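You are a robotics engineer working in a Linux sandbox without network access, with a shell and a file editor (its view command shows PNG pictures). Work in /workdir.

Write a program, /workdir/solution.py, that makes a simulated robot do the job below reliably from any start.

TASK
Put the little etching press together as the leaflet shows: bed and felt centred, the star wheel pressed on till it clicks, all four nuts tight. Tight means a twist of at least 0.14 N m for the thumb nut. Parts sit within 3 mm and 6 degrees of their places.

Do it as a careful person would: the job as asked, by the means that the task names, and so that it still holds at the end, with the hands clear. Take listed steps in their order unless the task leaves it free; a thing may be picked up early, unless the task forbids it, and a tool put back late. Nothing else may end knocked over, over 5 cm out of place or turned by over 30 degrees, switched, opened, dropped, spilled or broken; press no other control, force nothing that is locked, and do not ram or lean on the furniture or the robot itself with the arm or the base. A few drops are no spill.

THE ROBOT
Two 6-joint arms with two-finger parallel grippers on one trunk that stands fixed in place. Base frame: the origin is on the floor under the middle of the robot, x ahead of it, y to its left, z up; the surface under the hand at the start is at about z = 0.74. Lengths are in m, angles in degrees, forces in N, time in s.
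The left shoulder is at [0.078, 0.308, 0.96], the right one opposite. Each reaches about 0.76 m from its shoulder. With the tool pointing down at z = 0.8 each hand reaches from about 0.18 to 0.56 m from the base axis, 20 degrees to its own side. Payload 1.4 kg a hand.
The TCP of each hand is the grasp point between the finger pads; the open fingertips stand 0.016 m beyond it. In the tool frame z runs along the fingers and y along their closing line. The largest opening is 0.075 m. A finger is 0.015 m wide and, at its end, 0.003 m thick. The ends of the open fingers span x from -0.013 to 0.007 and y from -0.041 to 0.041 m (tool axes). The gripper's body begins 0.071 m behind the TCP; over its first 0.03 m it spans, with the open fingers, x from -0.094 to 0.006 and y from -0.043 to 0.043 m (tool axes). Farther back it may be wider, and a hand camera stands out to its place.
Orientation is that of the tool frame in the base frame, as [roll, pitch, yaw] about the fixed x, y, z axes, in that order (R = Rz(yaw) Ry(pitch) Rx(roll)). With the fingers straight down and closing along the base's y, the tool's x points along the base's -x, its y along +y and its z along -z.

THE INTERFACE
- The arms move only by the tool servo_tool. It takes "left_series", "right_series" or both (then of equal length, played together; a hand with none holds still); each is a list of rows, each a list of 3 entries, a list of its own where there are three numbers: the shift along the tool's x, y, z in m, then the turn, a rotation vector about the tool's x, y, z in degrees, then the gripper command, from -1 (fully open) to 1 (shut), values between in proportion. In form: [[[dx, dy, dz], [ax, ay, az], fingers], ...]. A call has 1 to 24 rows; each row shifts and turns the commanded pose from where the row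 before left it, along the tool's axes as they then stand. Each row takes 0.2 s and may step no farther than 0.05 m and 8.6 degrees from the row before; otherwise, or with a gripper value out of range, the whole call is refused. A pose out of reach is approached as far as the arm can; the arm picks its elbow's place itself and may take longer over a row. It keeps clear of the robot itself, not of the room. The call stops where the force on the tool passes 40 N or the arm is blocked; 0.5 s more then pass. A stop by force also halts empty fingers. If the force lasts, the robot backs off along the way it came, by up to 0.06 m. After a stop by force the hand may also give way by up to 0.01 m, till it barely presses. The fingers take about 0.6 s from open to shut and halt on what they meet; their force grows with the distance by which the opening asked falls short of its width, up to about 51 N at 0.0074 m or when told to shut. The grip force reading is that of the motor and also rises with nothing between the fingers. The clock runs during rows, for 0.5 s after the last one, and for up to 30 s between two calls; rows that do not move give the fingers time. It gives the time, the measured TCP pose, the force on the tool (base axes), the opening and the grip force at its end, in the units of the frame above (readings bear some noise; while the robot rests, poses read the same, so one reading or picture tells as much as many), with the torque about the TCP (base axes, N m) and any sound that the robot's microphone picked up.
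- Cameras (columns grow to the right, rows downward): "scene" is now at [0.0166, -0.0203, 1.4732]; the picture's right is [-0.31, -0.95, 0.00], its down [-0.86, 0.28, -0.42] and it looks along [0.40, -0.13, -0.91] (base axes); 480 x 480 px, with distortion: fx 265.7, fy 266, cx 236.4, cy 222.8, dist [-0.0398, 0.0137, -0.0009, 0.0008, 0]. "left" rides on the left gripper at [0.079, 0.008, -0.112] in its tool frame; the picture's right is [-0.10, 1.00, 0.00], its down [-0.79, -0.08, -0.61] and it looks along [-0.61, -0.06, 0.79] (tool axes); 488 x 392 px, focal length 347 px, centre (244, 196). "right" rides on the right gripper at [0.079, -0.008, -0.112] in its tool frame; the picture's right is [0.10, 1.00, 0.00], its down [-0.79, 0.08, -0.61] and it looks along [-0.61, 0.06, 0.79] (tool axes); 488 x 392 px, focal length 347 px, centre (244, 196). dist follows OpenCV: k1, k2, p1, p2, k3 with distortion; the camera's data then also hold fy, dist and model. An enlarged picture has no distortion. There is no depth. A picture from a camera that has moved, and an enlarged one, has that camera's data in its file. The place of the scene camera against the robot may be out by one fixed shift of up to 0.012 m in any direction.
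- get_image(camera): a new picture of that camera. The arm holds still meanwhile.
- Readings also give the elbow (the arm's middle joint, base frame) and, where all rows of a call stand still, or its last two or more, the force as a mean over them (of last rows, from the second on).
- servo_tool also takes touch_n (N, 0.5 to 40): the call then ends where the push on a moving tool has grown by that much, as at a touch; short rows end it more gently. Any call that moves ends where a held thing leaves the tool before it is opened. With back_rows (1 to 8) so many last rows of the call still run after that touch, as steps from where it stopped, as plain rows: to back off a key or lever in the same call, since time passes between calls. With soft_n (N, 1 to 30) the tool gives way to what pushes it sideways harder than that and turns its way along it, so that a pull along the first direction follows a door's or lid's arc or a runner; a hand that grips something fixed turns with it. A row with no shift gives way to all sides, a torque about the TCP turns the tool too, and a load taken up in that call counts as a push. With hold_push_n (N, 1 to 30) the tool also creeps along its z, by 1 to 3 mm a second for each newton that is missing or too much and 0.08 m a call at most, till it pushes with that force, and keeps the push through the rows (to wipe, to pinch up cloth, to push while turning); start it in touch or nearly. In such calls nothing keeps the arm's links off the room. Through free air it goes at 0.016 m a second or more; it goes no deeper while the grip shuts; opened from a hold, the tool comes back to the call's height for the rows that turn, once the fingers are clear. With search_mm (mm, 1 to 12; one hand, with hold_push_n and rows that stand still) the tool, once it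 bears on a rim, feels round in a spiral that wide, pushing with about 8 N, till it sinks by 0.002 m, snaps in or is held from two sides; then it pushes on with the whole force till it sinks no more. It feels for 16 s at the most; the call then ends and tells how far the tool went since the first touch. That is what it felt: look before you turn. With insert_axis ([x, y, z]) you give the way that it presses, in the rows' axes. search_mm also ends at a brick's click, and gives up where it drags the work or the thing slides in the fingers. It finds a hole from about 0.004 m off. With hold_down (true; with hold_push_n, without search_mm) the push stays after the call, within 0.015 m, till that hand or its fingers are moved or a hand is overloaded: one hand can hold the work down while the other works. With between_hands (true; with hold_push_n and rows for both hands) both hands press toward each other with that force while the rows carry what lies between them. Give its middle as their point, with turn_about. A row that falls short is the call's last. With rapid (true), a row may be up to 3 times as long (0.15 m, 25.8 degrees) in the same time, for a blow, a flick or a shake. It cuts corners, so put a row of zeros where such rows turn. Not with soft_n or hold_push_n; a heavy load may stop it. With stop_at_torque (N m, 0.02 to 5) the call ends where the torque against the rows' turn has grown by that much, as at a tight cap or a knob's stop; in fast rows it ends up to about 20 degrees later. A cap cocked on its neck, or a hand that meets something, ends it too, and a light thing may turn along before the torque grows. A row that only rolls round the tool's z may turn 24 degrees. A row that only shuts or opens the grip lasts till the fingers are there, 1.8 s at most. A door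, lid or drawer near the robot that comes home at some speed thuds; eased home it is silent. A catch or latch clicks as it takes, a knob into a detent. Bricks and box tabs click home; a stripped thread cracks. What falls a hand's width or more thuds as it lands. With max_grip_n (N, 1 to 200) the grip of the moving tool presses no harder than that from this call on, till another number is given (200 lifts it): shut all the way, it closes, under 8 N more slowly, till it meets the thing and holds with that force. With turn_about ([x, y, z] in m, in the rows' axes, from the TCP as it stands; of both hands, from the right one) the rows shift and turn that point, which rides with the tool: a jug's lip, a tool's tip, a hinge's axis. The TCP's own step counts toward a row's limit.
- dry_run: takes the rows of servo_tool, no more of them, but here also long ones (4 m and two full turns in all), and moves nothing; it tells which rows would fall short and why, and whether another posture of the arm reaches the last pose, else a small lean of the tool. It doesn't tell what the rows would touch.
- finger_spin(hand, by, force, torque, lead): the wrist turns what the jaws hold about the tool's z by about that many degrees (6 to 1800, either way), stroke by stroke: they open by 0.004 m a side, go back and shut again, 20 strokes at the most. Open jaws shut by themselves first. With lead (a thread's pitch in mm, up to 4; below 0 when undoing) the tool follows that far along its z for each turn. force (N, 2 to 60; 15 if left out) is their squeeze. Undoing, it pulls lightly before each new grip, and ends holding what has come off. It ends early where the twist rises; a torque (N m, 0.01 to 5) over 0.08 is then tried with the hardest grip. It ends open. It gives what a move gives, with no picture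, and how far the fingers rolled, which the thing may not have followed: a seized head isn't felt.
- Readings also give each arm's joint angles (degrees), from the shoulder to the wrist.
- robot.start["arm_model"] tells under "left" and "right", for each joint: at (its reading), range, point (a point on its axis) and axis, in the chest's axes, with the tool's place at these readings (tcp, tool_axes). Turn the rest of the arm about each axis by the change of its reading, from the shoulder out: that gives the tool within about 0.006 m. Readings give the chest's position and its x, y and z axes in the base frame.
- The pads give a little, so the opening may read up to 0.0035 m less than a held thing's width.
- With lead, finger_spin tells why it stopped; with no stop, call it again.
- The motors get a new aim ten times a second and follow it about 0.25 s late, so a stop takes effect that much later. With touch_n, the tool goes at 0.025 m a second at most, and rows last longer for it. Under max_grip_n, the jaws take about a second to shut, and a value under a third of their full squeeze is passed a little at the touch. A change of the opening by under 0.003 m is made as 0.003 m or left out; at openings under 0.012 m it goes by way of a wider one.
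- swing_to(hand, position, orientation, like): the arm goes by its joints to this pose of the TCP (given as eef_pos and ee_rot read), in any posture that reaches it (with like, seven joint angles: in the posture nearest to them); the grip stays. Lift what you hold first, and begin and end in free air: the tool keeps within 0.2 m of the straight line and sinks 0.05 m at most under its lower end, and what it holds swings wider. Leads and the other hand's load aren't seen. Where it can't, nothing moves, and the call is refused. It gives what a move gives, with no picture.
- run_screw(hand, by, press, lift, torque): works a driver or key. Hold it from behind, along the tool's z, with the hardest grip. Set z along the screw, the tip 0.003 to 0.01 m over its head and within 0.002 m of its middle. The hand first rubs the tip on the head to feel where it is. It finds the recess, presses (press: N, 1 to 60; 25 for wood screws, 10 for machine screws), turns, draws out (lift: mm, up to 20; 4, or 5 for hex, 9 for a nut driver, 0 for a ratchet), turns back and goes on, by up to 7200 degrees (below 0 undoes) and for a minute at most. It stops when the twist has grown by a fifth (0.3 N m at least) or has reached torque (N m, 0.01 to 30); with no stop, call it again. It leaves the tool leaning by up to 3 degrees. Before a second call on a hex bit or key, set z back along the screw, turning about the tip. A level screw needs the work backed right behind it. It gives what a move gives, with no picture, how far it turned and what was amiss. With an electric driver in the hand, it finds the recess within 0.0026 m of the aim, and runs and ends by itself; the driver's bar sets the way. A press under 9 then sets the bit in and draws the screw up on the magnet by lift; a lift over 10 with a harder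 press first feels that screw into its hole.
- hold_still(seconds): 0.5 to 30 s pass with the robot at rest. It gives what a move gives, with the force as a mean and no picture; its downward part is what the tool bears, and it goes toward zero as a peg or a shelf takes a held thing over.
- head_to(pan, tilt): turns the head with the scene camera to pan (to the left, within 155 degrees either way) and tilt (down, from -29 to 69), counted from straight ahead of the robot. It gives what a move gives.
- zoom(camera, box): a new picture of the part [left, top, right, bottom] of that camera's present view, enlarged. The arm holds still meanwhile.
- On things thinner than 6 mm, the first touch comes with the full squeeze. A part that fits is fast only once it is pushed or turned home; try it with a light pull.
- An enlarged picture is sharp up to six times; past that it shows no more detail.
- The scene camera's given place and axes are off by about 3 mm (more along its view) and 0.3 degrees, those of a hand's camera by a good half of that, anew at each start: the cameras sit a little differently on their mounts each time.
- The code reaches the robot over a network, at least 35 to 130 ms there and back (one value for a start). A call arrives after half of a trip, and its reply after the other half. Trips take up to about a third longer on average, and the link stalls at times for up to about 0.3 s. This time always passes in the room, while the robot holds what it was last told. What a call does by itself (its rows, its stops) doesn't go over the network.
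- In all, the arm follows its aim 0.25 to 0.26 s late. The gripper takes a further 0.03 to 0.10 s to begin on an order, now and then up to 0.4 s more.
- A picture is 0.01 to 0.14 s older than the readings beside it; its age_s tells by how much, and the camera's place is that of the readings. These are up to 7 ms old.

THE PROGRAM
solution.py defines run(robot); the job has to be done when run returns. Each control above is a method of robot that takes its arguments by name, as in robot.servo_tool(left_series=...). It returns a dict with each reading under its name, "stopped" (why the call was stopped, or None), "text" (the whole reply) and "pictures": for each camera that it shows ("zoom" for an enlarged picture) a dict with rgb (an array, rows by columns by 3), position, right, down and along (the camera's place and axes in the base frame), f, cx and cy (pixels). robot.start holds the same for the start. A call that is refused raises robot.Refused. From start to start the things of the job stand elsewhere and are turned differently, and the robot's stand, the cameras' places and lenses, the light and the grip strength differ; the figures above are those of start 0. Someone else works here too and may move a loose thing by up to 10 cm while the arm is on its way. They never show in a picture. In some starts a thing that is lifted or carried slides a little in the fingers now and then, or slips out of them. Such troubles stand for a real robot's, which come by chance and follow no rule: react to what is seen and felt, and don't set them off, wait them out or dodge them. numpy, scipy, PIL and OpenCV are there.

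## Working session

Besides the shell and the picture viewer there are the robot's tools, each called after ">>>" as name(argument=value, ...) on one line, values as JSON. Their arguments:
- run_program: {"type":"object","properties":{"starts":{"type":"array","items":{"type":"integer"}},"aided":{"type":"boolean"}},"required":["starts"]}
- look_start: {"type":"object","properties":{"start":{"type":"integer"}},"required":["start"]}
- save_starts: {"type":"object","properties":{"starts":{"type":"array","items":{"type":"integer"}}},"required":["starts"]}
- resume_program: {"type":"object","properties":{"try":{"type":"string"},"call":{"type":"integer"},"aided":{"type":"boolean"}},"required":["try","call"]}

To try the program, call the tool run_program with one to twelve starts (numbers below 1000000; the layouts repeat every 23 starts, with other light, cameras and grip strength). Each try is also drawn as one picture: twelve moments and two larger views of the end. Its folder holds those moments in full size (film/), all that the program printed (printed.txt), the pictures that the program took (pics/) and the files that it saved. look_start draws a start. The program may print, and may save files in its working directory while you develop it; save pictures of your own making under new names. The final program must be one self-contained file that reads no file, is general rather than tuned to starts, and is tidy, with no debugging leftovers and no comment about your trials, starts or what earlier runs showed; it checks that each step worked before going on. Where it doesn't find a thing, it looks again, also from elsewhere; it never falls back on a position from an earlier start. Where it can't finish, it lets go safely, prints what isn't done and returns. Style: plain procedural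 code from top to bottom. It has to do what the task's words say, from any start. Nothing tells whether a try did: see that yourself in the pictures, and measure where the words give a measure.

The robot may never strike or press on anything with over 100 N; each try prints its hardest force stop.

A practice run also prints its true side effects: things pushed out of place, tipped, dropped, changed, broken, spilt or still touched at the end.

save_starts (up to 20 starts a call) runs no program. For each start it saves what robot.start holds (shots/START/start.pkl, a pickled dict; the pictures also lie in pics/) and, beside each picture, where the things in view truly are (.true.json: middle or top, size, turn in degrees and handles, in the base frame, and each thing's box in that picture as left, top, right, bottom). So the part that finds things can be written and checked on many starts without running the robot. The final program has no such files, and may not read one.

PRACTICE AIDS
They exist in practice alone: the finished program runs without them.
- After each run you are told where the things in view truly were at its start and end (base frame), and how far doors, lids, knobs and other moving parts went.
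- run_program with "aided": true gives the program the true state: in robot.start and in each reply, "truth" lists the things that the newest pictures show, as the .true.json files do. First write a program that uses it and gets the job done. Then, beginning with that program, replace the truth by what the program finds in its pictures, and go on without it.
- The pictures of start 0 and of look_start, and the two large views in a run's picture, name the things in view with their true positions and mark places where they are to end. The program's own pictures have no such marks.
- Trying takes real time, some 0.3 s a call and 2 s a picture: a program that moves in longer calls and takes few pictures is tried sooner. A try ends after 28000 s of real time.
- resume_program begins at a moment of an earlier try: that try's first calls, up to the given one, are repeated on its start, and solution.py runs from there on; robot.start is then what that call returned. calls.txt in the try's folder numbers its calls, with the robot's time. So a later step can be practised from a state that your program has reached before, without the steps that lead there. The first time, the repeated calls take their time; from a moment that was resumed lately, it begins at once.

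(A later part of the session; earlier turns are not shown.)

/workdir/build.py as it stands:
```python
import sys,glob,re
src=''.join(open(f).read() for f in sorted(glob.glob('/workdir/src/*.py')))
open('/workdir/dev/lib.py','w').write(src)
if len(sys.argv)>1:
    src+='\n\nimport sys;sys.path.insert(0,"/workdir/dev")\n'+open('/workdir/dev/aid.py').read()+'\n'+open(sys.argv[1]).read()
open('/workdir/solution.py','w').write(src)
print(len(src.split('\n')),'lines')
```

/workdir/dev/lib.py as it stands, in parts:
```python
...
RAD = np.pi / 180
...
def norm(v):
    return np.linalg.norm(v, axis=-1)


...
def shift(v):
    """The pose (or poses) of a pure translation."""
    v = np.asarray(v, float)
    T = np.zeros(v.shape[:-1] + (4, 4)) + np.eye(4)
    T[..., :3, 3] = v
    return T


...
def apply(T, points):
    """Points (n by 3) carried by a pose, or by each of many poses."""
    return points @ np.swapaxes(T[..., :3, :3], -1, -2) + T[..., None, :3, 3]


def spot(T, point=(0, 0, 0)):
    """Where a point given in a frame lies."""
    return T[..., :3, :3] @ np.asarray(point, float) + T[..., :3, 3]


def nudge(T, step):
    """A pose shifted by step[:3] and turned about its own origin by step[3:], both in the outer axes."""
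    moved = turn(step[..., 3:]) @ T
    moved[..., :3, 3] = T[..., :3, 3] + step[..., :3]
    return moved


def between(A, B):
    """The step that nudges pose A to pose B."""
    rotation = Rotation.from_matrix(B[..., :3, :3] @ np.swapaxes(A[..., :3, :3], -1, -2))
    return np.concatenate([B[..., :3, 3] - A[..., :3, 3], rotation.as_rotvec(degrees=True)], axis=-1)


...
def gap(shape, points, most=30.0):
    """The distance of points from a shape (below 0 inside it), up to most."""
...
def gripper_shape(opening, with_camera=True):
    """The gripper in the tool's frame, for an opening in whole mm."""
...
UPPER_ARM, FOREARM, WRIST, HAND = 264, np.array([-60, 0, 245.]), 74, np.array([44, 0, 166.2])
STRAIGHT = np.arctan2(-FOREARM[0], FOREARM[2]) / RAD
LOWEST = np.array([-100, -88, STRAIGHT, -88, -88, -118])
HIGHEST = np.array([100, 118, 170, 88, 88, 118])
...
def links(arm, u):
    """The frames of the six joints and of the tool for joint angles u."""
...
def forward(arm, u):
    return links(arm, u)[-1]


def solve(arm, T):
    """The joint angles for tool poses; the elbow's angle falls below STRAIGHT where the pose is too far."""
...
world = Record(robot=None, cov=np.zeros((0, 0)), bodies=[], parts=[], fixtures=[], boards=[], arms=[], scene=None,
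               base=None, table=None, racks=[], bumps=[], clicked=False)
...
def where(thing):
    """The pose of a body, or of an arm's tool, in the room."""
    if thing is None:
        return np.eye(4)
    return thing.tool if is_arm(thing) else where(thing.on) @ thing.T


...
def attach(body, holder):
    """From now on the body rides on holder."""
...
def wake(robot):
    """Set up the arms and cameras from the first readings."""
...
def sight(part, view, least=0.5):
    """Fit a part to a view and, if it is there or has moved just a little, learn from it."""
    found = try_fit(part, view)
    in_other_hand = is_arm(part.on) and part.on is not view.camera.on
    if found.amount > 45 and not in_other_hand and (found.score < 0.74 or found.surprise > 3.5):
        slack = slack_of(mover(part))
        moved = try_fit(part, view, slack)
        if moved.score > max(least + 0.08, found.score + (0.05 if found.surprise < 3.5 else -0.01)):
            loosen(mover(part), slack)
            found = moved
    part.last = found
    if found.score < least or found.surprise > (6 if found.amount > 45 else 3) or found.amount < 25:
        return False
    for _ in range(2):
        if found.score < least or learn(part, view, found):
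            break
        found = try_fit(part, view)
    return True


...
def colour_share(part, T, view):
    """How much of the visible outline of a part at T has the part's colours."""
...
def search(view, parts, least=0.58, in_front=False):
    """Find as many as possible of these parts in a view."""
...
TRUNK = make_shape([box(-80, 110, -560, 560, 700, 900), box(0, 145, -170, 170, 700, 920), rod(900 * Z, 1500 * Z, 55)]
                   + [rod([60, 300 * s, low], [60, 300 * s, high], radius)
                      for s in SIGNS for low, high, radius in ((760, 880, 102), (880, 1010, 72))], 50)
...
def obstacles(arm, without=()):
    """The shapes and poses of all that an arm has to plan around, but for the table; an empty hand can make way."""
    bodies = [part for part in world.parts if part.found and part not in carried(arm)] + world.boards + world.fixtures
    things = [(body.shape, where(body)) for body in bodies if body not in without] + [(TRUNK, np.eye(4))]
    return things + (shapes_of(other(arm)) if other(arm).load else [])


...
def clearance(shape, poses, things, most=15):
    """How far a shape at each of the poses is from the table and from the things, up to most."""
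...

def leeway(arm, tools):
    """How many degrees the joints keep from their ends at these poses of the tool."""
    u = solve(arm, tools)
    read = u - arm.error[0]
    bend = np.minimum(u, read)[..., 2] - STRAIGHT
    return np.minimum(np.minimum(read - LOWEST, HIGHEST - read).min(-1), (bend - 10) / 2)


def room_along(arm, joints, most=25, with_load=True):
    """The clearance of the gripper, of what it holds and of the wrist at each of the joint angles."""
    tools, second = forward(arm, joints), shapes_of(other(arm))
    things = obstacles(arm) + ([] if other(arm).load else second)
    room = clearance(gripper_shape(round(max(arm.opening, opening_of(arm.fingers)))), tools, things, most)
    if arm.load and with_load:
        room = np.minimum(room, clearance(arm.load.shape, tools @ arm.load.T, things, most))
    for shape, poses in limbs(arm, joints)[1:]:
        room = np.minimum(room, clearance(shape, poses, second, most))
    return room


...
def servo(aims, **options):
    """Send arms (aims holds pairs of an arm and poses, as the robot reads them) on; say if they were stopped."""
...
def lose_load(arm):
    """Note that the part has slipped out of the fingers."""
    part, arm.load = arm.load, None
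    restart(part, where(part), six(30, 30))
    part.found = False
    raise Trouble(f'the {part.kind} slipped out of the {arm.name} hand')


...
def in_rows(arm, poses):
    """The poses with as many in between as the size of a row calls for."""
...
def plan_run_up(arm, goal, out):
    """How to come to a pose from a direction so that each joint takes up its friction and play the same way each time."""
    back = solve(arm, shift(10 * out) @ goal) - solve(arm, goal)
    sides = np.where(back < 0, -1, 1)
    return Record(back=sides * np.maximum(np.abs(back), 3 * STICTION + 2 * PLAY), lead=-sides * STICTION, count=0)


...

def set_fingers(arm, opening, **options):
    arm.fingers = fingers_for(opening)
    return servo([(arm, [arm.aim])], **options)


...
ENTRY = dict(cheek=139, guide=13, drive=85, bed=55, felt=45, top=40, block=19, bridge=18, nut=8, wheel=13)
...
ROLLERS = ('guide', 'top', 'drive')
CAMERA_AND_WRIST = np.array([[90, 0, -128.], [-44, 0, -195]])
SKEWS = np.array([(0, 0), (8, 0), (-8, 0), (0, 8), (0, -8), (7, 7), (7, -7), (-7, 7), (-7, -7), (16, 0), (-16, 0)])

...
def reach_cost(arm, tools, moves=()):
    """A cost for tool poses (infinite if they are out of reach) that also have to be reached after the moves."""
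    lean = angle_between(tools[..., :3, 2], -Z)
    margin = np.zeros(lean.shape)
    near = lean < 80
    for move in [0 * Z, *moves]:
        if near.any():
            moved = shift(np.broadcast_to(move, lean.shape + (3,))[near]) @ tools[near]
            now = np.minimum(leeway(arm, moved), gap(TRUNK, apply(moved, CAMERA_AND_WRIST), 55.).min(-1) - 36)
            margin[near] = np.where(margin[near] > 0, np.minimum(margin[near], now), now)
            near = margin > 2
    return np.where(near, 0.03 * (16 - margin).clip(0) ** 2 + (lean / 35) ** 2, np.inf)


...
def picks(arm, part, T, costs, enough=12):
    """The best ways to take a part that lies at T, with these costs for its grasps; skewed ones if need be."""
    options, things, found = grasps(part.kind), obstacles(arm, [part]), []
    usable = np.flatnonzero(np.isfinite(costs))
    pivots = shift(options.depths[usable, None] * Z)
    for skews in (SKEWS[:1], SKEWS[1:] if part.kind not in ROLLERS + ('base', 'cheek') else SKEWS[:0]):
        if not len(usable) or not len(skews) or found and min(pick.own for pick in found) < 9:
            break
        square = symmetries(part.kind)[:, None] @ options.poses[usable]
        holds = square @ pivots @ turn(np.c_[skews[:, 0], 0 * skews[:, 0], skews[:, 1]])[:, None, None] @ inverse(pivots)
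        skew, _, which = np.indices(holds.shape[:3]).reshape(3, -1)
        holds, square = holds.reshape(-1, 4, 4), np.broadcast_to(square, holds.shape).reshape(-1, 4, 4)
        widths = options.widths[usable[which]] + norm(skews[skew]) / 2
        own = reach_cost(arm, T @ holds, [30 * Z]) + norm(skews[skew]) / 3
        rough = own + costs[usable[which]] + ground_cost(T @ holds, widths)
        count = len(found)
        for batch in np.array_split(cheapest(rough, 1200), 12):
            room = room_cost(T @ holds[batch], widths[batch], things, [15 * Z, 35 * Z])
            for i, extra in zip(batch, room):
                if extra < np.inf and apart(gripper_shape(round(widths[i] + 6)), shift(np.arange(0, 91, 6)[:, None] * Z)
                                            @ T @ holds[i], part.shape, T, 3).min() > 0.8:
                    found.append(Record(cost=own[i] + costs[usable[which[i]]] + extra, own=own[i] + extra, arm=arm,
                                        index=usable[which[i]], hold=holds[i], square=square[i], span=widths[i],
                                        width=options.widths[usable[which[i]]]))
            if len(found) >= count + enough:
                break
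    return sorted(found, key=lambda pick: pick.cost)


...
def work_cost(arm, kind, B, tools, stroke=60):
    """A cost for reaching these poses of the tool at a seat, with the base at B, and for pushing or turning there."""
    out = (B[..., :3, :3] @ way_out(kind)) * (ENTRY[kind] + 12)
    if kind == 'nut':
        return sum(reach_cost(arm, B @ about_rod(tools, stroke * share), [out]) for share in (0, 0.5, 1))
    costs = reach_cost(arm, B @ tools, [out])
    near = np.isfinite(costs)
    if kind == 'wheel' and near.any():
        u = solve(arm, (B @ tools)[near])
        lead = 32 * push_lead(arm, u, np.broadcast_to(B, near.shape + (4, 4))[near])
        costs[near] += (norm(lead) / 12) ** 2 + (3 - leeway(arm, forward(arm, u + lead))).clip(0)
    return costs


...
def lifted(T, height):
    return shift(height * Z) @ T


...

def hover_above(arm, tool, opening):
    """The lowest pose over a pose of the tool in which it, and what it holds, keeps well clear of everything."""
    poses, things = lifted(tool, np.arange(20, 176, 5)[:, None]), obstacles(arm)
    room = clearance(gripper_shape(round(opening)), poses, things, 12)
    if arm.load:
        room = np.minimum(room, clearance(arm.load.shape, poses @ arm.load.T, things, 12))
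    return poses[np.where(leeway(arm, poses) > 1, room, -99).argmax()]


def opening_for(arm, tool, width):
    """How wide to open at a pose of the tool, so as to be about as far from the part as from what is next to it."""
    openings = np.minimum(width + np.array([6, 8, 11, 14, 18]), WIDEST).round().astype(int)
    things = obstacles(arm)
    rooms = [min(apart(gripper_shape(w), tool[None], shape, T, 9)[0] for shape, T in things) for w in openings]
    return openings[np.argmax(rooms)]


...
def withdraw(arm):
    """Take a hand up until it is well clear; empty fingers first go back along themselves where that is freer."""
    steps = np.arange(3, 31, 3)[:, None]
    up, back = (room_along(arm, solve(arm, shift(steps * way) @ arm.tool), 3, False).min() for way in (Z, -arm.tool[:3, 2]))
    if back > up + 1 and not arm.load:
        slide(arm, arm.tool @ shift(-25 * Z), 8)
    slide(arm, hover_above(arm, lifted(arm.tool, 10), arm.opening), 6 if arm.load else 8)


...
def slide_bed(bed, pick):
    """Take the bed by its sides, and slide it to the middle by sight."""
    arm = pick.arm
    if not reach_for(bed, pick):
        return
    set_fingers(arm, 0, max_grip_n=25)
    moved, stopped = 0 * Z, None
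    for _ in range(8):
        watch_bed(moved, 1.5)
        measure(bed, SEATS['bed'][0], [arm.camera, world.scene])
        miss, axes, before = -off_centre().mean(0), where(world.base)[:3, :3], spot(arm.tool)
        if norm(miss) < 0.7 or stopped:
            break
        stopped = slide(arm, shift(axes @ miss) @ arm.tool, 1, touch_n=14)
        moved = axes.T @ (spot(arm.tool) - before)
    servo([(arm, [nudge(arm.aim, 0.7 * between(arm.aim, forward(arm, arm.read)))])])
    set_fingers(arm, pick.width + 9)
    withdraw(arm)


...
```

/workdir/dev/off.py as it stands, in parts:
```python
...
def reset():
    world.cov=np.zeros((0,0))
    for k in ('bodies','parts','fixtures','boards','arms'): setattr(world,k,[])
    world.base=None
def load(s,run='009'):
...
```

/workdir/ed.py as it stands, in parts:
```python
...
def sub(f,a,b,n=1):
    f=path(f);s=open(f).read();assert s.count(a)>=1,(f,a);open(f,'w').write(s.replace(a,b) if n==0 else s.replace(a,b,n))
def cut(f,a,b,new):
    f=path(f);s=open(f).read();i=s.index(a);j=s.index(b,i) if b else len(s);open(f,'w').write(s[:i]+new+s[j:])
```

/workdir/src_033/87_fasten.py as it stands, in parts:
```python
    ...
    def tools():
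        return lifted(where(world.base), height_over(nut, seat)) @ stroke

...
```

```bash
cd /workdir/dev; cat > trunk4.py <<'E'
from off import *
import re
S=pickle.load(open('/workdir/runs/036_start0/sweeps.pkl','rb'))
reset();st=pickle.load(open('/workdir/shots/0/start.pkl','rb'))
class R: start=st
wake(R)
rows=[]
for k,Ts,t in S:
    m=re.search(r'\(row (\d+): ([^;)]*)',t)
    n=int(m.group(1))-1 if m else 24
    a=world.arms[k];M=np.diag([1,a.side,1])
    if m and 'body' in m.group(2) and n>0:
        T=Ts[n];u=solve(a,T);rows.append((gap(TRUNK,apply(T,CAMERA_AND_WRIST),155.).min(),a.name,n,(M@spot(T)).round(),u.round(),t[:330]))
rows.sort(key=lambda r:-r[0])
for r in rows[:14]: print(r)
print(np.histogram([r[0] for r in rows],range(-30,160,10)))
E
python3 trunk4.py
```

```text
(np.float64(106.43607439346852), 'right', 19, array([221.,  33., 830.]), array([ 66.,  16., 122.,  34.,   0., -55.]), "right hand would fall short: row 20, 21, 22, 23, 24 (row 20: the arm would meet the robot's body; short by 0.014 m and 0.0 degrees; no clear posture reaches the last pose from here)")
(np.float64(102.21842751096062), 'right', 18, array([232., -74., 830.]), array([ 71.,  29., 105.,  29.,   5., -45.]), "right hand would fall short: row 19, 20, 21, 22, 23, 24 (row 19: the arm would meet the robot's body; short by 0.008 m and 0.0 degrees; no clear posture reaches the last pose from here)")
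(np.float64(100.14242888423496), 'left', 17, array([243.,  32., 830.]), array([-62.,   9., 134.,  18.,   1.,  67.]), "left hand would fall short: row 18, 19, 20, 21, 22, 23, 24 (row 18: the arm would meet the robot's body; short by 0.006 m and 0.0 degrees; no clear posture reaches the last pose from here)")
(np.float64(99.92949331050978), 'left', 18, array([232., 161., 830.]), array([-51.,  -8., 150.,  26.,  -2.,  67.]), "left hand would fall short: row 19, 20, 21, 22, 23, 24 (row 19: the arm would meet the robot's body; short by 0.011 m and 0.0 degrees; no clear posture reaches the last pose from here)")
(np.float64(99.35230775924464), 'left', 18, array([232., 414., 798.]), array([ 45.,   4., 147.,  27.,  -0., -71.]), "left hand would fall short: row 19, 20, 21, 22, 23, 24 (row 19: the arm would meet the robot's body; short by 0.012 m and 0.0 degrees; no clear posture reaches the last pose from here)")
(np.float64(99.30397478676127), 'right', 17, array([243., -14., 830.]), array([ 69.,  26., 109.,  38.,   7., -65.]), "right hand would fall short: row 18, 19, 20, 21, 22, 23, 24 (row 18: the arm would meet the robot's body; short by 0.012 m and 0.0 degrees; no clear posture reaches the last pose from here)")
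(np.float64(97.24876852873786), 'right', 16, array([254.,  82., 830.]), array([ 60.,   7., 136.,  26.,   6., -85.]), "right hand would fall short: row 17, 18, 19, 20, 21, 22, 23, 24 (row 17: the arm would meet the robot's body; short by 0.013 m and 0.0 degrees; no clear posture reaches the last pose from here)")
(np.float64(96.94157792041847), 'right', 17, array([243.,  33., 830.]), array([ 67.,  24., 114.,  40.,  10., -49.]), "right hand would fall short: row 18, 19, 20, 21, 22, 23, 24 (row 18: the arm would meet the robot's body; short by 0.01 m and 0.0 degrees; no clear posture reaches the last pose from here)")
(np.float64(91.54557208717324), 'right', 18, array([232., 399., 798.]), array([ -15.,   -6.,  159.,   24.,    4., -113.]), "right hand would fall short: row 19, 20, 21, 22, 23, 24 (row 19: the arm would meet the robot's body; short by 0.012 m and 0.0 degrees; no clear posture reaches the last pose from here)")
(np.float64(88.65878222632867), 'left', 19, array([221., 397., 798.]), array([ 19.,  -6., 157.,  26.,   1.,  99.]), "left hand would fall short: row 20, 21, 22, 23, 24 (row 20: the arm would meet the robot's body; short by 0.009 m and 0.0 degrees; no clear posture reaches the last pose from here)")
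(np.float64(88.55683515883084), 'left', 18, array([232., -99., 830.]), array([-65.,  23., 118.,  11.,  18.,  81.]), "left hand would fall short: row 19, 20, 21, 22, 23, 24 (row 19: the arm would meet the robot's body; short by 0.006 m and 0.0 degrees; no clear posture reaches the last pose from here)")
(np.float64(82.8679950825773), 'right', 23, array([269.,  42., 760.]), array([ 40.,  31., 159., -53., -36., -85.]), "right hand would fall short: row 24 (row 24: the arm would meet the robot's body; short by 0.008 m and 0.0 degrees; no clear posture reaches the last pose from here; it does with the tool turned by [-12.0, 6.0, 7.0] degrees about the base axes)")
(np.float64(82.56388018623696), 'left', 8, array([374., 323., 760.]), array([-20.,  52., 161., -83., -33.,  84.]), "left hand would fall short: row 9, 10, 11, 12, 13, 14, 15, 16, 17, 18, 19, 20, 21, 22, 23, 24 (row 9: the arm would meet the robot's body; short by 0.005 m and 0.0 degrees; no clear posture reaches the last pose from here; it does with the tool turned by [-5.0, 28.0, 8.0] degrees about the base axes)")
(np.float64(80.88112293598766), 'left', 13, array([339.,  29., 760.]), array([-43.,  47., 154., -88.,   8.,  24.]), "left hand would fall short: row 14, 15, 16, 17, 18, 19, 20, 21, 22, 23, 24 (row 14: the arm would meet the robot's body; short by 0.006 m and 0.0 degrees; no clear posture reaches the last pose from here; it does with the tool turned by [1.0, 8.0, -13.0] degrees about the base axes)")
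(array([ 7, 17, 31, 46, 63, 61, 32, 29, 21, 23, 17, 10,  6,  3,  0,  0,  0,  0]), array([-30, -20, -10,   0,  10,  20,  30,  40,  50,  60,  70,  80,  90, 100, 110, 120, 130, 140, 150]))
```

```bash
cd /workdir/dev; cat > trunk5.py <<'E'
from off import *
from scipy.optimize import minimize
B,OK=pickle.load(open('/tmp/trunk.pkl','rb'))
reset();st=pickle.load(open('/workdir/shots/0/start.pkl','rb'))
class R: start=st
wake(R)
M=np.diag([1,-1,1,1.]);L=world.arms[0]
def mir(k,T): return T if k==0 else M@T@M
TB=np.array([mir(k,T) for k,T,_,_ in B]);TO=np.array([mir(k,T) for k,T in OK])
TB=TB[spot(TB)[:,0]>275];TO=TO[spot(TO)[:,0]>275]
uB=solve(L,TB);FB,FO=links(L,uB),links(L,solve(L,TO));print(len(TB),len(TO))
g=lambda T:gap(TRUNK,apply(T,CAMERA_AND_WRIST),155.)
gb=g(TB);go=g(TO)
print('ok',np.percentile(go.min(1),[0,1,5,10,25]));print('bd',np.percentile(gb.min(1),[50,75,90,97,100]))
for i in np.argsort(-gb.min(1))[:45]:
    print('tcp',spot(TB[i]).round(),'cam',spot(TB[i],CAMERA_AND_WRIST[0]).round(),'j5',spot(FB[4][i]).round(),'j4',spot(FB[3][i]).round(),'elbow',spot(FB[2][i]).round(),gb[i].round(),uB[i].round())
E
python3 trunk5.py
```

```text
149 8738
ok [-24.27  11.15  31.76  45.59  73.22]
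bd [28.08 37.4  59.8  81.87 91.82]
tcp [276.  62. 798.] cam [344. 124. 925.] j5 [237.  44. 965.] j4 [ 235.   47. 1038.] elbow [ 127.  203. 1205.] [155.  92.] [-55.  22. 123.  32.   1.  87.]
tcp [276.  42. 760.] cam [341. 181. 791.] j5 [236. 158. 880.] j4 [197. 189. 935.] elbow [ 181.  202. 1186.] [155.  90.] [-39.  31. 158. -51.  37.  86.]
tcp [379. 323. 760.] cam [262. 370. 853.] j5 [255. 232. 837.] j4 [201. 251. 884.] elbow [ 274.  225. 1124.] [115.  88.] [-19.  51. 160. -82. -33.  84.]
tcp [345.  29. 760.] cam [278. 167. 731.] j5 [248. 128. 862.] j4 [198. 174. 890.] elbow [ 216.  157. 1141.] [133.  87.] [-42.  47. 153. -87.   9.  25.]
tcp [280.  -9. 798.] cam [339. 115. 873.] j5 [232.  64. 946.] j4 [ 208.   97. 1008.] elbow [ 120.  218. 1211.] [155.  85.] [-54.  18. 139. -10.  16.  81.]
tcp [372. -37. 760.] cam [232. -82. 815.] j5 [248.  55. 834.] j4 [209. 106. 871.] elbow [ 199.  119. 1123.] [87. 78.] [ -53.   52.  138.  -70.  -29. -105.]
tcp [283. 172. 798.] cam [323. 265. 917.] j5 [226. 175. 960.] j4 [ 211.  186. 1032.] elbow [  81.  285. 1224.] [155.  77.] [-37.   1. 152.  12.   4.  95.]
tcp [ 280. -117.  760.] cam [307. -23. 882.] j5 [ 223. -127.  922.] j4 [ 218. -112.  994.] elbow [ 141.   89. 1126.] [155.  73.] [-69.  51.  84.  32.  -7.  57.]
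tcp [280. -26. 798.] cam [305.  66. 922.] j5 [221. -38. 959.] j4 [ 214.  -23. 1031.] elbow [ 128.  157. 1185.] [155.  70.] [-65.  32. 110.  26.  -7.  61.]
tcp [286. -98. 798.] cam [317.  27. 886.] j5 [221. -51. 950.] j4 [ 205.  -16. 1013.] elbow [ 127.  153. 1183.] [155.  70.] [-65.  32. 114.   3.   0.  63.]
tcp [367. -41. 760.] cam [213. -56. 783.] j5 [255.  67. 832.] j4 [211. 119. 861.] elbow [ 211.  120. 1113.] [68. 86.] [-50.  54. 139. -81. -20. -82.]
tcp [395. -55. 760.] cam [294.  58. 799.] j5 [237. -66. 828.] j4 [211. -11. 869.] elbow [ 166.   81. 1100.] [149.  66.] [-64.  58. 112. -46. -47.  57.]
tcp [287.  67. 798.] cam [336. 152. 920.] j5 [217.  88. 953.] j4 [ 202.  108. 1023.] elbow [ 106.  237. 1218.] [155.  66.] [-54.  13. 142.   6.  -0.  93.]
tcp [289. -70. 798.] cam [329.  82. 799.] j5 [216.  63. 878.] j4 [178. 121. 906.] elbow [ 167.  137. 1157.] [155.  64.] [-57.  42. 148. -78.  17.  65.]
tcp [374. 143. 760.] cam [228. 102. 723.] j5 [233. 136. 858.] j4 [187. 180. 896.] elbow [ 211.  158. 1146.] [83. 61.] [-43.  45. 156. -81. -47. -38.]
tcp [283.  96. 798.] cam [295. 252. 811.] j5 [213. 204. 912.] j4 [163. 235. 958.] elbow [ 150.  244. 1210.] [141.  59.] [-32.  19. 171. -62.  32.  67.]
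tcp [ 287. -116.  798.] cam [318. -39. 930.] j5 [ 209. -123.  951.] j4 [ 203. -107. 1023.] elbow [ 130.  102. 1143.] [155.  58.] [-71.  46.  86.  35. -12.  69.]
tcp [381. 152. 798.] cam [272. 196. 901.] j5 [229.  81. 836.] j4 [197. 122. 888.] elbow [ 190.  132. 1140.] [127.  58.] [-52.  47. 144. -55. -57.  90.]
tcp [287.  12. 798.] cam [331.  65. 938.] j5 [206.   5. 950.] j4 [ 200.   17. 1022.] elbow [ 120.  180. 1198.] [155.  57.] [-64.  26. 122.  21. -11.  90.]
tcp [283.  60. 760.] cam [329. 202. 807.] j5 [208. 171. 869.] j4 [166. 208. 916.] elbow [ 202.  177. 1164.] [155.  57.] [-41.  39. 165. -75.  26.  89.]
tcp [281. 333. 830.] cam [165. 432. 796.] j5 [211. 458. 925.] j4 [234. 482. 992.] elbow [ 141.  385. 1205.] [55. 86.] [ 46.  22. 140.  44.  68.  95.]
tcp [276. 314. 830.] cam [182. 338. 953.] j5 [181. 451. 870.] j4 [193. 466. 942.] elbow [ 157.  421. 1187.] [58. 53.] [ 51.  31. 150.  15.  63. -38.]
tcp [287. -17. 760.] cam [325.  19. 908.] j5 [206. -53. 907.] j4 [205. -51. 981.] elbow [ 135.  117. 1155.] [155.  53.] [-68.  42. 105.  31. -17.  81.]
tcp [287. -78. 890.] cam [229.  42. 971.] j5 [131. -57. 959.] j4 [ 120.   -4. 1010.] elbow [  87.  163. 1195.] [84. 52.] [-79.  27. 124. -18. -46.  71.]
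tcp [287.  45. 890.] cam [257. 161. 991.] j5 [138.  97. 957.] j4 [ 116.  153. 1001.] elbow [  74.  264. 1223.] [112.  52.] [-69.   4. 162. -40. -30.  97.]
tcp [291. 109. 760.] cam [318. 193. 889.] j5 [206. 112. 909.] j4 [190. 133. 979.] elbow [ 127.  214. 1209.] [155.  52.] [-52.  20. 150. -10.  -7.  89.]
tcp [276. 318. 830.] cam [254. 404. 959.] j5 [192. 280. 975.] j4 [ 161.  284. 1042.] elbow [ -36.  315. 1197.] [115.  51.] [ -9. -26. 168.  14.  -3. 104.]
tcp [279. 324. 830.] cam [219. 358. 970.] j5 [178. 454. 877.] j4 [192. 472. 948.] elbow [ 150.  418. 1191.] [90. 51.] [ 53.  29. 149.  20.  58. -55.]
tcp [287.  73. 798.] cam [294. 147. 936.] j5 [202.  43. 944.] j4 [ 194.   56. 1016.] elbow [ 114.  201. 1207.] [149.  51.] [-61.  21. 132.  15. -18.  69.]
tcp [290. 349. 798.] cam [242. 350. 947.] j5 [176. 451. 877.] j4 [175. 450. 951.] elbow [ 143.  407. 1197.] [91. 49.] [ 52.  26. 156.  -3.  48. -74.]
tcp [323. 191. 798.] cam [184. 220. 863.] j5 [251. 340. 844.] j4 [193. 328. 889.] elbow [ 281.  347. 1125.] [46. 85.] [ 12.  51. 163. -87.  55. -73.]
tcp [295. 315. 890.] cam [180. 216. 851.] j5 [198. 213. 989.] j4 [ 165.  234. 1052.] elbow [  -5.  341. 1206.] [45. 80.] [-32. -21. 163.   7. -65. -49.]
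tcp [332. 261. 760.] cam [256. 127. 786.] j5 [199. 228. 863.] j4 [154. 251. 918.] elbow [ 239.  207. 1151.] [111.  44.] [-28.  44. 172. -78. -47. -99.]
tcp [307. 292. 798.] cam [177. 218. 844.] j5 [272. 214. 947.] j4 [ 253.  221. 1018.] elbow [ 115.  278. 1221.] [ 43. 114.] [-22.   9. 149.   7. -39. -33.]
tcp [323. 376. 798.] cam [169. 390. 821.] j5 [236. 482. 903.] j4 [222. 467. 974.] elbow [ 147.  390. 1202.] [ 42. 106.] [ 46.  24. 145.  -4.  58.  14.]
tcp [279. 314. 798.] cam [214. 278. 936.] j5 [169. 404. 896.] j4 [153. 388. 966.] elbow [ 124.  361. 1215.] [56. 41.] [ 44.  15. 170. -23.  41. -73.]
tcp [309. 330. 798.] cam [229. 314. 932.] j5 [202. 205. 848.] j4 [178. 221. 917.] elbow [ 215.  197. 1165.] [69. 38.] [-34.  39. 165. -46. -57.  89.]
tcp [287. 172. 760.] cam [173. 221. 856.] j5 [290. 204. 929.] j4 [269. 213. 999.] elbow [ 146.  264. 1214.] [ 37. 139.] [-23.  16. 146.   0.   8. -11.]
tcp [283. 176. 798.] cam [257. 251. 932.] j5 [184. 132. 932.] j4 [ 171.  150. 1003.] elbow [  96.  251. 1221.] [104.  37.] [-53.   9. 155.  -1. -24.  68.]
tcp [294. 126. 798.] cam [182.  37. 862.] j5 [225. 131. 955.] j4 [ 209.  147. 1026.] elbow [  98.  261. 1222.] [37. 64.] [-46.   8. 147.   8. -30. -93.]
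tcp [316. -32. 760.] cam [326.  83. 865.] j5 [196.  34. 863.] j4 [171.  82. 915.] elbow [ 147.  130. 1161.] [155.  36.] [-63.  40. 141. -48. -12.  95.]
tcp [294. -28. 760.] cam [181. -71. 859.] j5 [248.  40. 911.] j4 [230.  66. 978.] elbow [ 149.  178. 1189.] [36. 91.] [ -54.   30.  131.   -6.  -14. -100.]
tcp [295. 287. 760.] cam [180. 233. 851.] j5 [262. 317. 926.] j4 [234. 315. 994.] elbow [ 122.  305. 1221.] [35. 90.] [  5.   9. 158. -10.   3. -34.]
tcp [303. -49. 760.] cam [180. -96. 844.] j5 [269. -28. 927.] j4 [260. -14. 999.] elbow [ 159.  145. 1167.] [ 35. 112.] [-58.  38. 107.  21. -21. -86.]
tcp [295. 317. 798.] cam [169. 379. 867.] j5 [242. 306. 961.] j4 [ 204.  305. 1025.] elbow [  47.  300. 1222.] [34. 94.] [  2.  -7. 162.  -5.   6.  36.]
```

```bash
cd /workdir/dev; cat > trunk6.py <<'E'
from off import *
from scipy.optimize import minimize
B,OK=pickle.load(open('/tmp/trunk.pkl','rb'))
reset();st=pickle.load(open('/workdir/shots/0/start.pkl','rb'))
class R: start=st
wake(R)
M=np.diag([1,-1,1,1.]);L=world.arms[0]
def mir(k,T): return T if k==0 else M@T@M
TB=np.array([mir(k,T) for k,T,_,_ in B]);TO=np.array([mir(k,T) for k,T in OK])
TB=TB[spot(TB)[:,0]>235];TO=TO[(spot(TO)[:,0]>235)&(spot(TO)[:,0]<400)]
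FB,FO=links(L,solve(L,TB)),links(L,solve(L,TO));print(len(TB),len(TO))
P=[(6,[90,0,-128]),(6,[-44,0,-195]),(6,[-70,0,-70]),(3,[0,0,0]),(3,[-40,0,20]),(6,[-20,0,-60]),(2,[-60,0,200])]
gb=np.array([gap(TRUNK,spot(FB[j],p),200.) for j,p in P]);go=np.array([gap(TRUNK,spot(FO[j],p),200.) for j,p in P])
print(np.percentile(go,[0,.2,1,3],axis=1).round())
def loss(t):
    b=(gb-t[:,None]).min(0);o=(go-t[:,None]).min(0)
    return np.mean(np.maximum(b,0)**1.5)+ 8*np.mean(np.maximum(-o,0)**1.5)
t=np.percentile(go,1,axis=1)
for _ in range(4): t=minimize(loss,t,method='Powell').x
b=(gb-t[:,None]).min(0);o=(go-t[:,None]).min(0)
print(t.round(),np.percentile(b,[5,25,50,75,90,97,100]).round(),np.percentile(o,[0,1,3,10]).round(),np.bincount((gb-t[:,None]).argmin(0)))
for i in np.argsort(-b)[:10]: print(b[i].round(),spot(TB[i]).round(),solve(L,TB[i]).round(),gb[:,i].round())
E
python3 trunk6.py
```

```text
253 7498
[[-39. -10.  10.  10.  33.  50.  23.]
 [-18.  -3.  40.  14.  39.  68.  34.]
 [  4.  24.  64.  29.  48.  81.  44.]
 [ 17.  40.  81.  41.  62.  92.  53.]]
[ 17. -75.  63. -11.  44.  89.  45.] [-21.  -7.   2.  11.  17.  24.  33.] [-56. -21.  -9.   4.] [106   0  31   0  16  74  26]
33.0 [261. 401. 760.] [ 17.  15. 147.   9.  -5.  36.] [ 51. 129. 169. 122. 165. 129. 137.]
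29.0 [379. 323. 760.] [-19.  51. 160. -82. -33.  84.] [115.  88. 185.  51.  92. 171.  74.]
28.0 [367. -41. 760.] [-50.  54. 139. -81. -20. -82.] [ 68.  86. 200.  66.  88. 184.  73.]
28.0 [271. 416. 798.] [ 62.  23. 144.  20.  37. -68.] [118.  44.  91.  78.  79. 122. 122.]
27.0 [243. 414. 798.] [ 43.   5. 145.  28.  -0. -73.] [122. 110. 101. 139. 139. 116. 126.]
25.0 [307. 292. 798.] [-22.   9. 149.   7. -39. -33.] [ 43. 114. 176. 108. 149. 140. 120.]
25.0 [323. 376. 798.] [ 46.  24. 145.  -4.  58.  14.] [ 42. 106. 194. 112. 143. 158. 118.]
25.0 [269. 391. 798.] [ 61.  25. 146.  17.  41. -59.] [ 90.  41.  98.  67.  79. 114. 111.]
24.0 [281. 333. 830.] [ 46.  22. 140.  44.  68.  95.] [ 55.  86. 134. 124. 143. 113. 134.]
23.0 [372. -37. 760.] [ -53.   52.  138.  -70.  -29. -105.] [ 87.  78. 193.  64.  86. 184.  68.]
```

```bash
cd /workdir; cat > /tmp/e1.py <<'E'
from ed import *
cut('60','def leeway(arm, tools):','def room_along','''def trunk_room(tools, u):
    """How much nearer to the trunk the robot lets the camera, the gripper and the wrist's two ends come."""
    pitch, heading = u[..., 1:4].sum(-1) * RAD, u[..., 0] * RAD
    wrist = np.stack([np.sin(pitch) * np.cos(heading), np.sin(pitch) * np.sin(heading), np.cos(pitch)], -1)
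    points = apply(tools, np.array([[90, 0, -128], [-20, 0, -60], [-44, 0, -195], -HAND]))
    points[..., 3, :] -= WRIST * wrist
    return (gap(TRUNK, points, 112.0) - [33, 92, 33, 62]).min(-1)


def leeway(arm, tools):
    """How many degrees the joints keep from their ends, or how many mm the arm from the trunk, at these poses."""
    u = solve(arm, tools)
    low, high = np.minimum(u, u - arm.error[0]), np.maximum(u, u - arm.error[0])
    ends = np.minimum(np.minimum(low - LOWEST, HIGHEST - high).min(-1), (low[..., 2] - STRAIGHT - 10) / 2)
    return np.minimum(ends, trunk_room(tools, u))


''')
sub('70','''CAMERA_AND_WRIST = np.array([[90, 0, -128.], [-44, 0, -195]])
''','')
sub('70','''            moved = shift(np.broadcast_to(move, lean.shape + (3,))[near]) @ tools[near]
            now = np.minimum(leeway(arm, moved), gap(TRUNK, apply(moved, CAMERA_AND_WRIST), 55.).min(-1) - 36)
''','''            now = leeway(arm, shift(np.broadcast_to(move, lean.shape + (3,))[near]) @ tools[near])
''')
sub('70','''    return np.where(near, 0.03 * (16 - margin).clip(0) ** 2 + (lean / 35) ** 2, np.inf)''',
'''    cost = 0.03 * (16 - margin).clip(0) ** 2 + 0.4 * (7 - margin).clip(0) ** 2 + (lean / 35) ** 2
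    return np.where(near, cost, np.inf)''')
sub('70','(ENTRY[kind] + 12)','(ENTRY[kind] + 20)')
sub('70','''        own = reach_cost(arm, T @ holds, [30 * Z]) + norm(skews[skew]) / 3
''','''        own = reach_cost(arm, T @ holds, [30 * Z]) + norm(skews[skew]) / 3
        own[options.depths[usable[which]] + widths / 2 * np.sin(np.abs(skews[skew, 0]) * RAD) > 15.5] = np.inf
''')
sub('60','''    sides = np.where(back < 0, -1, 1)
''','''    back *= min(1, 2.5 / np.abs(back).max())
    sides = np.where(back < 0, -1, 1)
''')
cut('75','def hover_above','def opening_for','''def hover_above(arm, tool, opening, least=20):
    """The lowest pose so far over a pose of the tool that it, and what it holds, keeps well clear of everything."""
    heights = np.arange(0, 186, 5)
    poses, things = lifted(tool, heights[:, None]), obstacles(arm)
    room = clearance(gripper_shape(round(opening)), poses, things, 12)
    if arm.load:
        room = np.minimum(room, clearance(arm.load.shape, poses @ arm.load.T, things, 12))
    margins = leeway(arm, poses)
    in_reach = np.minimum.accumulate(margins) > min(1, margins[0] - 1)
    return poses[np.where(in_reach, room + 10 * heights.clip(max=least), -np.inf).argmax()]


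''')
sub('75','hover_above(arm, lifted(arm.tool, 10), arm.opening)','hover_above(arm, arm.tool, arm.opening, 30)')
sub('60','''def set_fingers(''','''def relax(arm):
    """Take most of the strain out of an arm that bears on something."""
    strain = between(arm.aim, forward(arm, arm.read))
    if norm(strain[:3]) > 2.5 or norm(strain[3:]) > 1.5:
        poses = in_rows(arm, nudge(arm.aim, strain * np.array([[0.35], [0.7]])))
        servo([(arm, poses)])


def set_fingers(''')
sub('75','''    part, arm.load = arm.load, None
    attach(part, onto)
''','''    relax(arm)
    part, arm.load = arm.load, None
    attach(part, onto)
''')
sub('87','''    servo([(arm, [nudge(arm.aim, 0.7 * between(arm.aim, forward(arm, arm.read)))])])
''','''    relax(arm)
''')
sub('50','''        if moved.score > max(least + 0.08, found.score + (0.05 if found.surprise < 3.5 else -0.01)):
''','''        better = moved.score > max(least + 0.08, found.score + (0.05 if found.surprise < 3.5 else -0.01))
        if better and (part.on is not None or part is world.base or colour_share(part, moved.T, view) > 0.35):
''')
E
cat ed.py; python3 /tmp/e1.py && python3 build.py dev/x_go.py; cat S.sh L.sh
```

```text
import glob
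def path(f): return glob.glob(f'/workdir/src/{f}*')[0] if f[0].isdigit() else f
def sub(f,a,b,n=1):
    f=path(f);s=open(f).read();assert s.count(a)>=1,(f,a);open(f,'w').write(s.replace(a,b) if n==0 else s.replace(a,b,n))
def cut(f,a,b,new):
    f=path(f);s=open(f).read();i=s.index(a);j=s.index(b,i) if b else len(s);open(f,'w').write(s[:i]+new+s[j:])
3097 lines
#!/bin/bash
# compact story of a run
grep -E "^\[" runs/$1_start$2/printed.txt | grep -vE "^\S+ \S+    (slide|see)|\] (measure|arrive|checkpoint|line_up|stroke|together|press |register|END)|stops so far|STOP servo_tool stopped in row [0-9]+ \(\w+ hand\): (touch|the torque)|${3:-XXXX}" | sed -E 's/\[\x27.*\x27\]$//; s/array//; s/servo_tool //; s/ +/ /g' | cut -c1-${W:-130}
#!/bin/bash
# L.sh run start [pattern-to-drop]
grep -vE "^\S+ \S+    (slide|see)|^  |^Traceback|^<run_path>|${3:-XXXX}" runs/$1_start$2/printed.txt | cut -c1-${W:-165}
```

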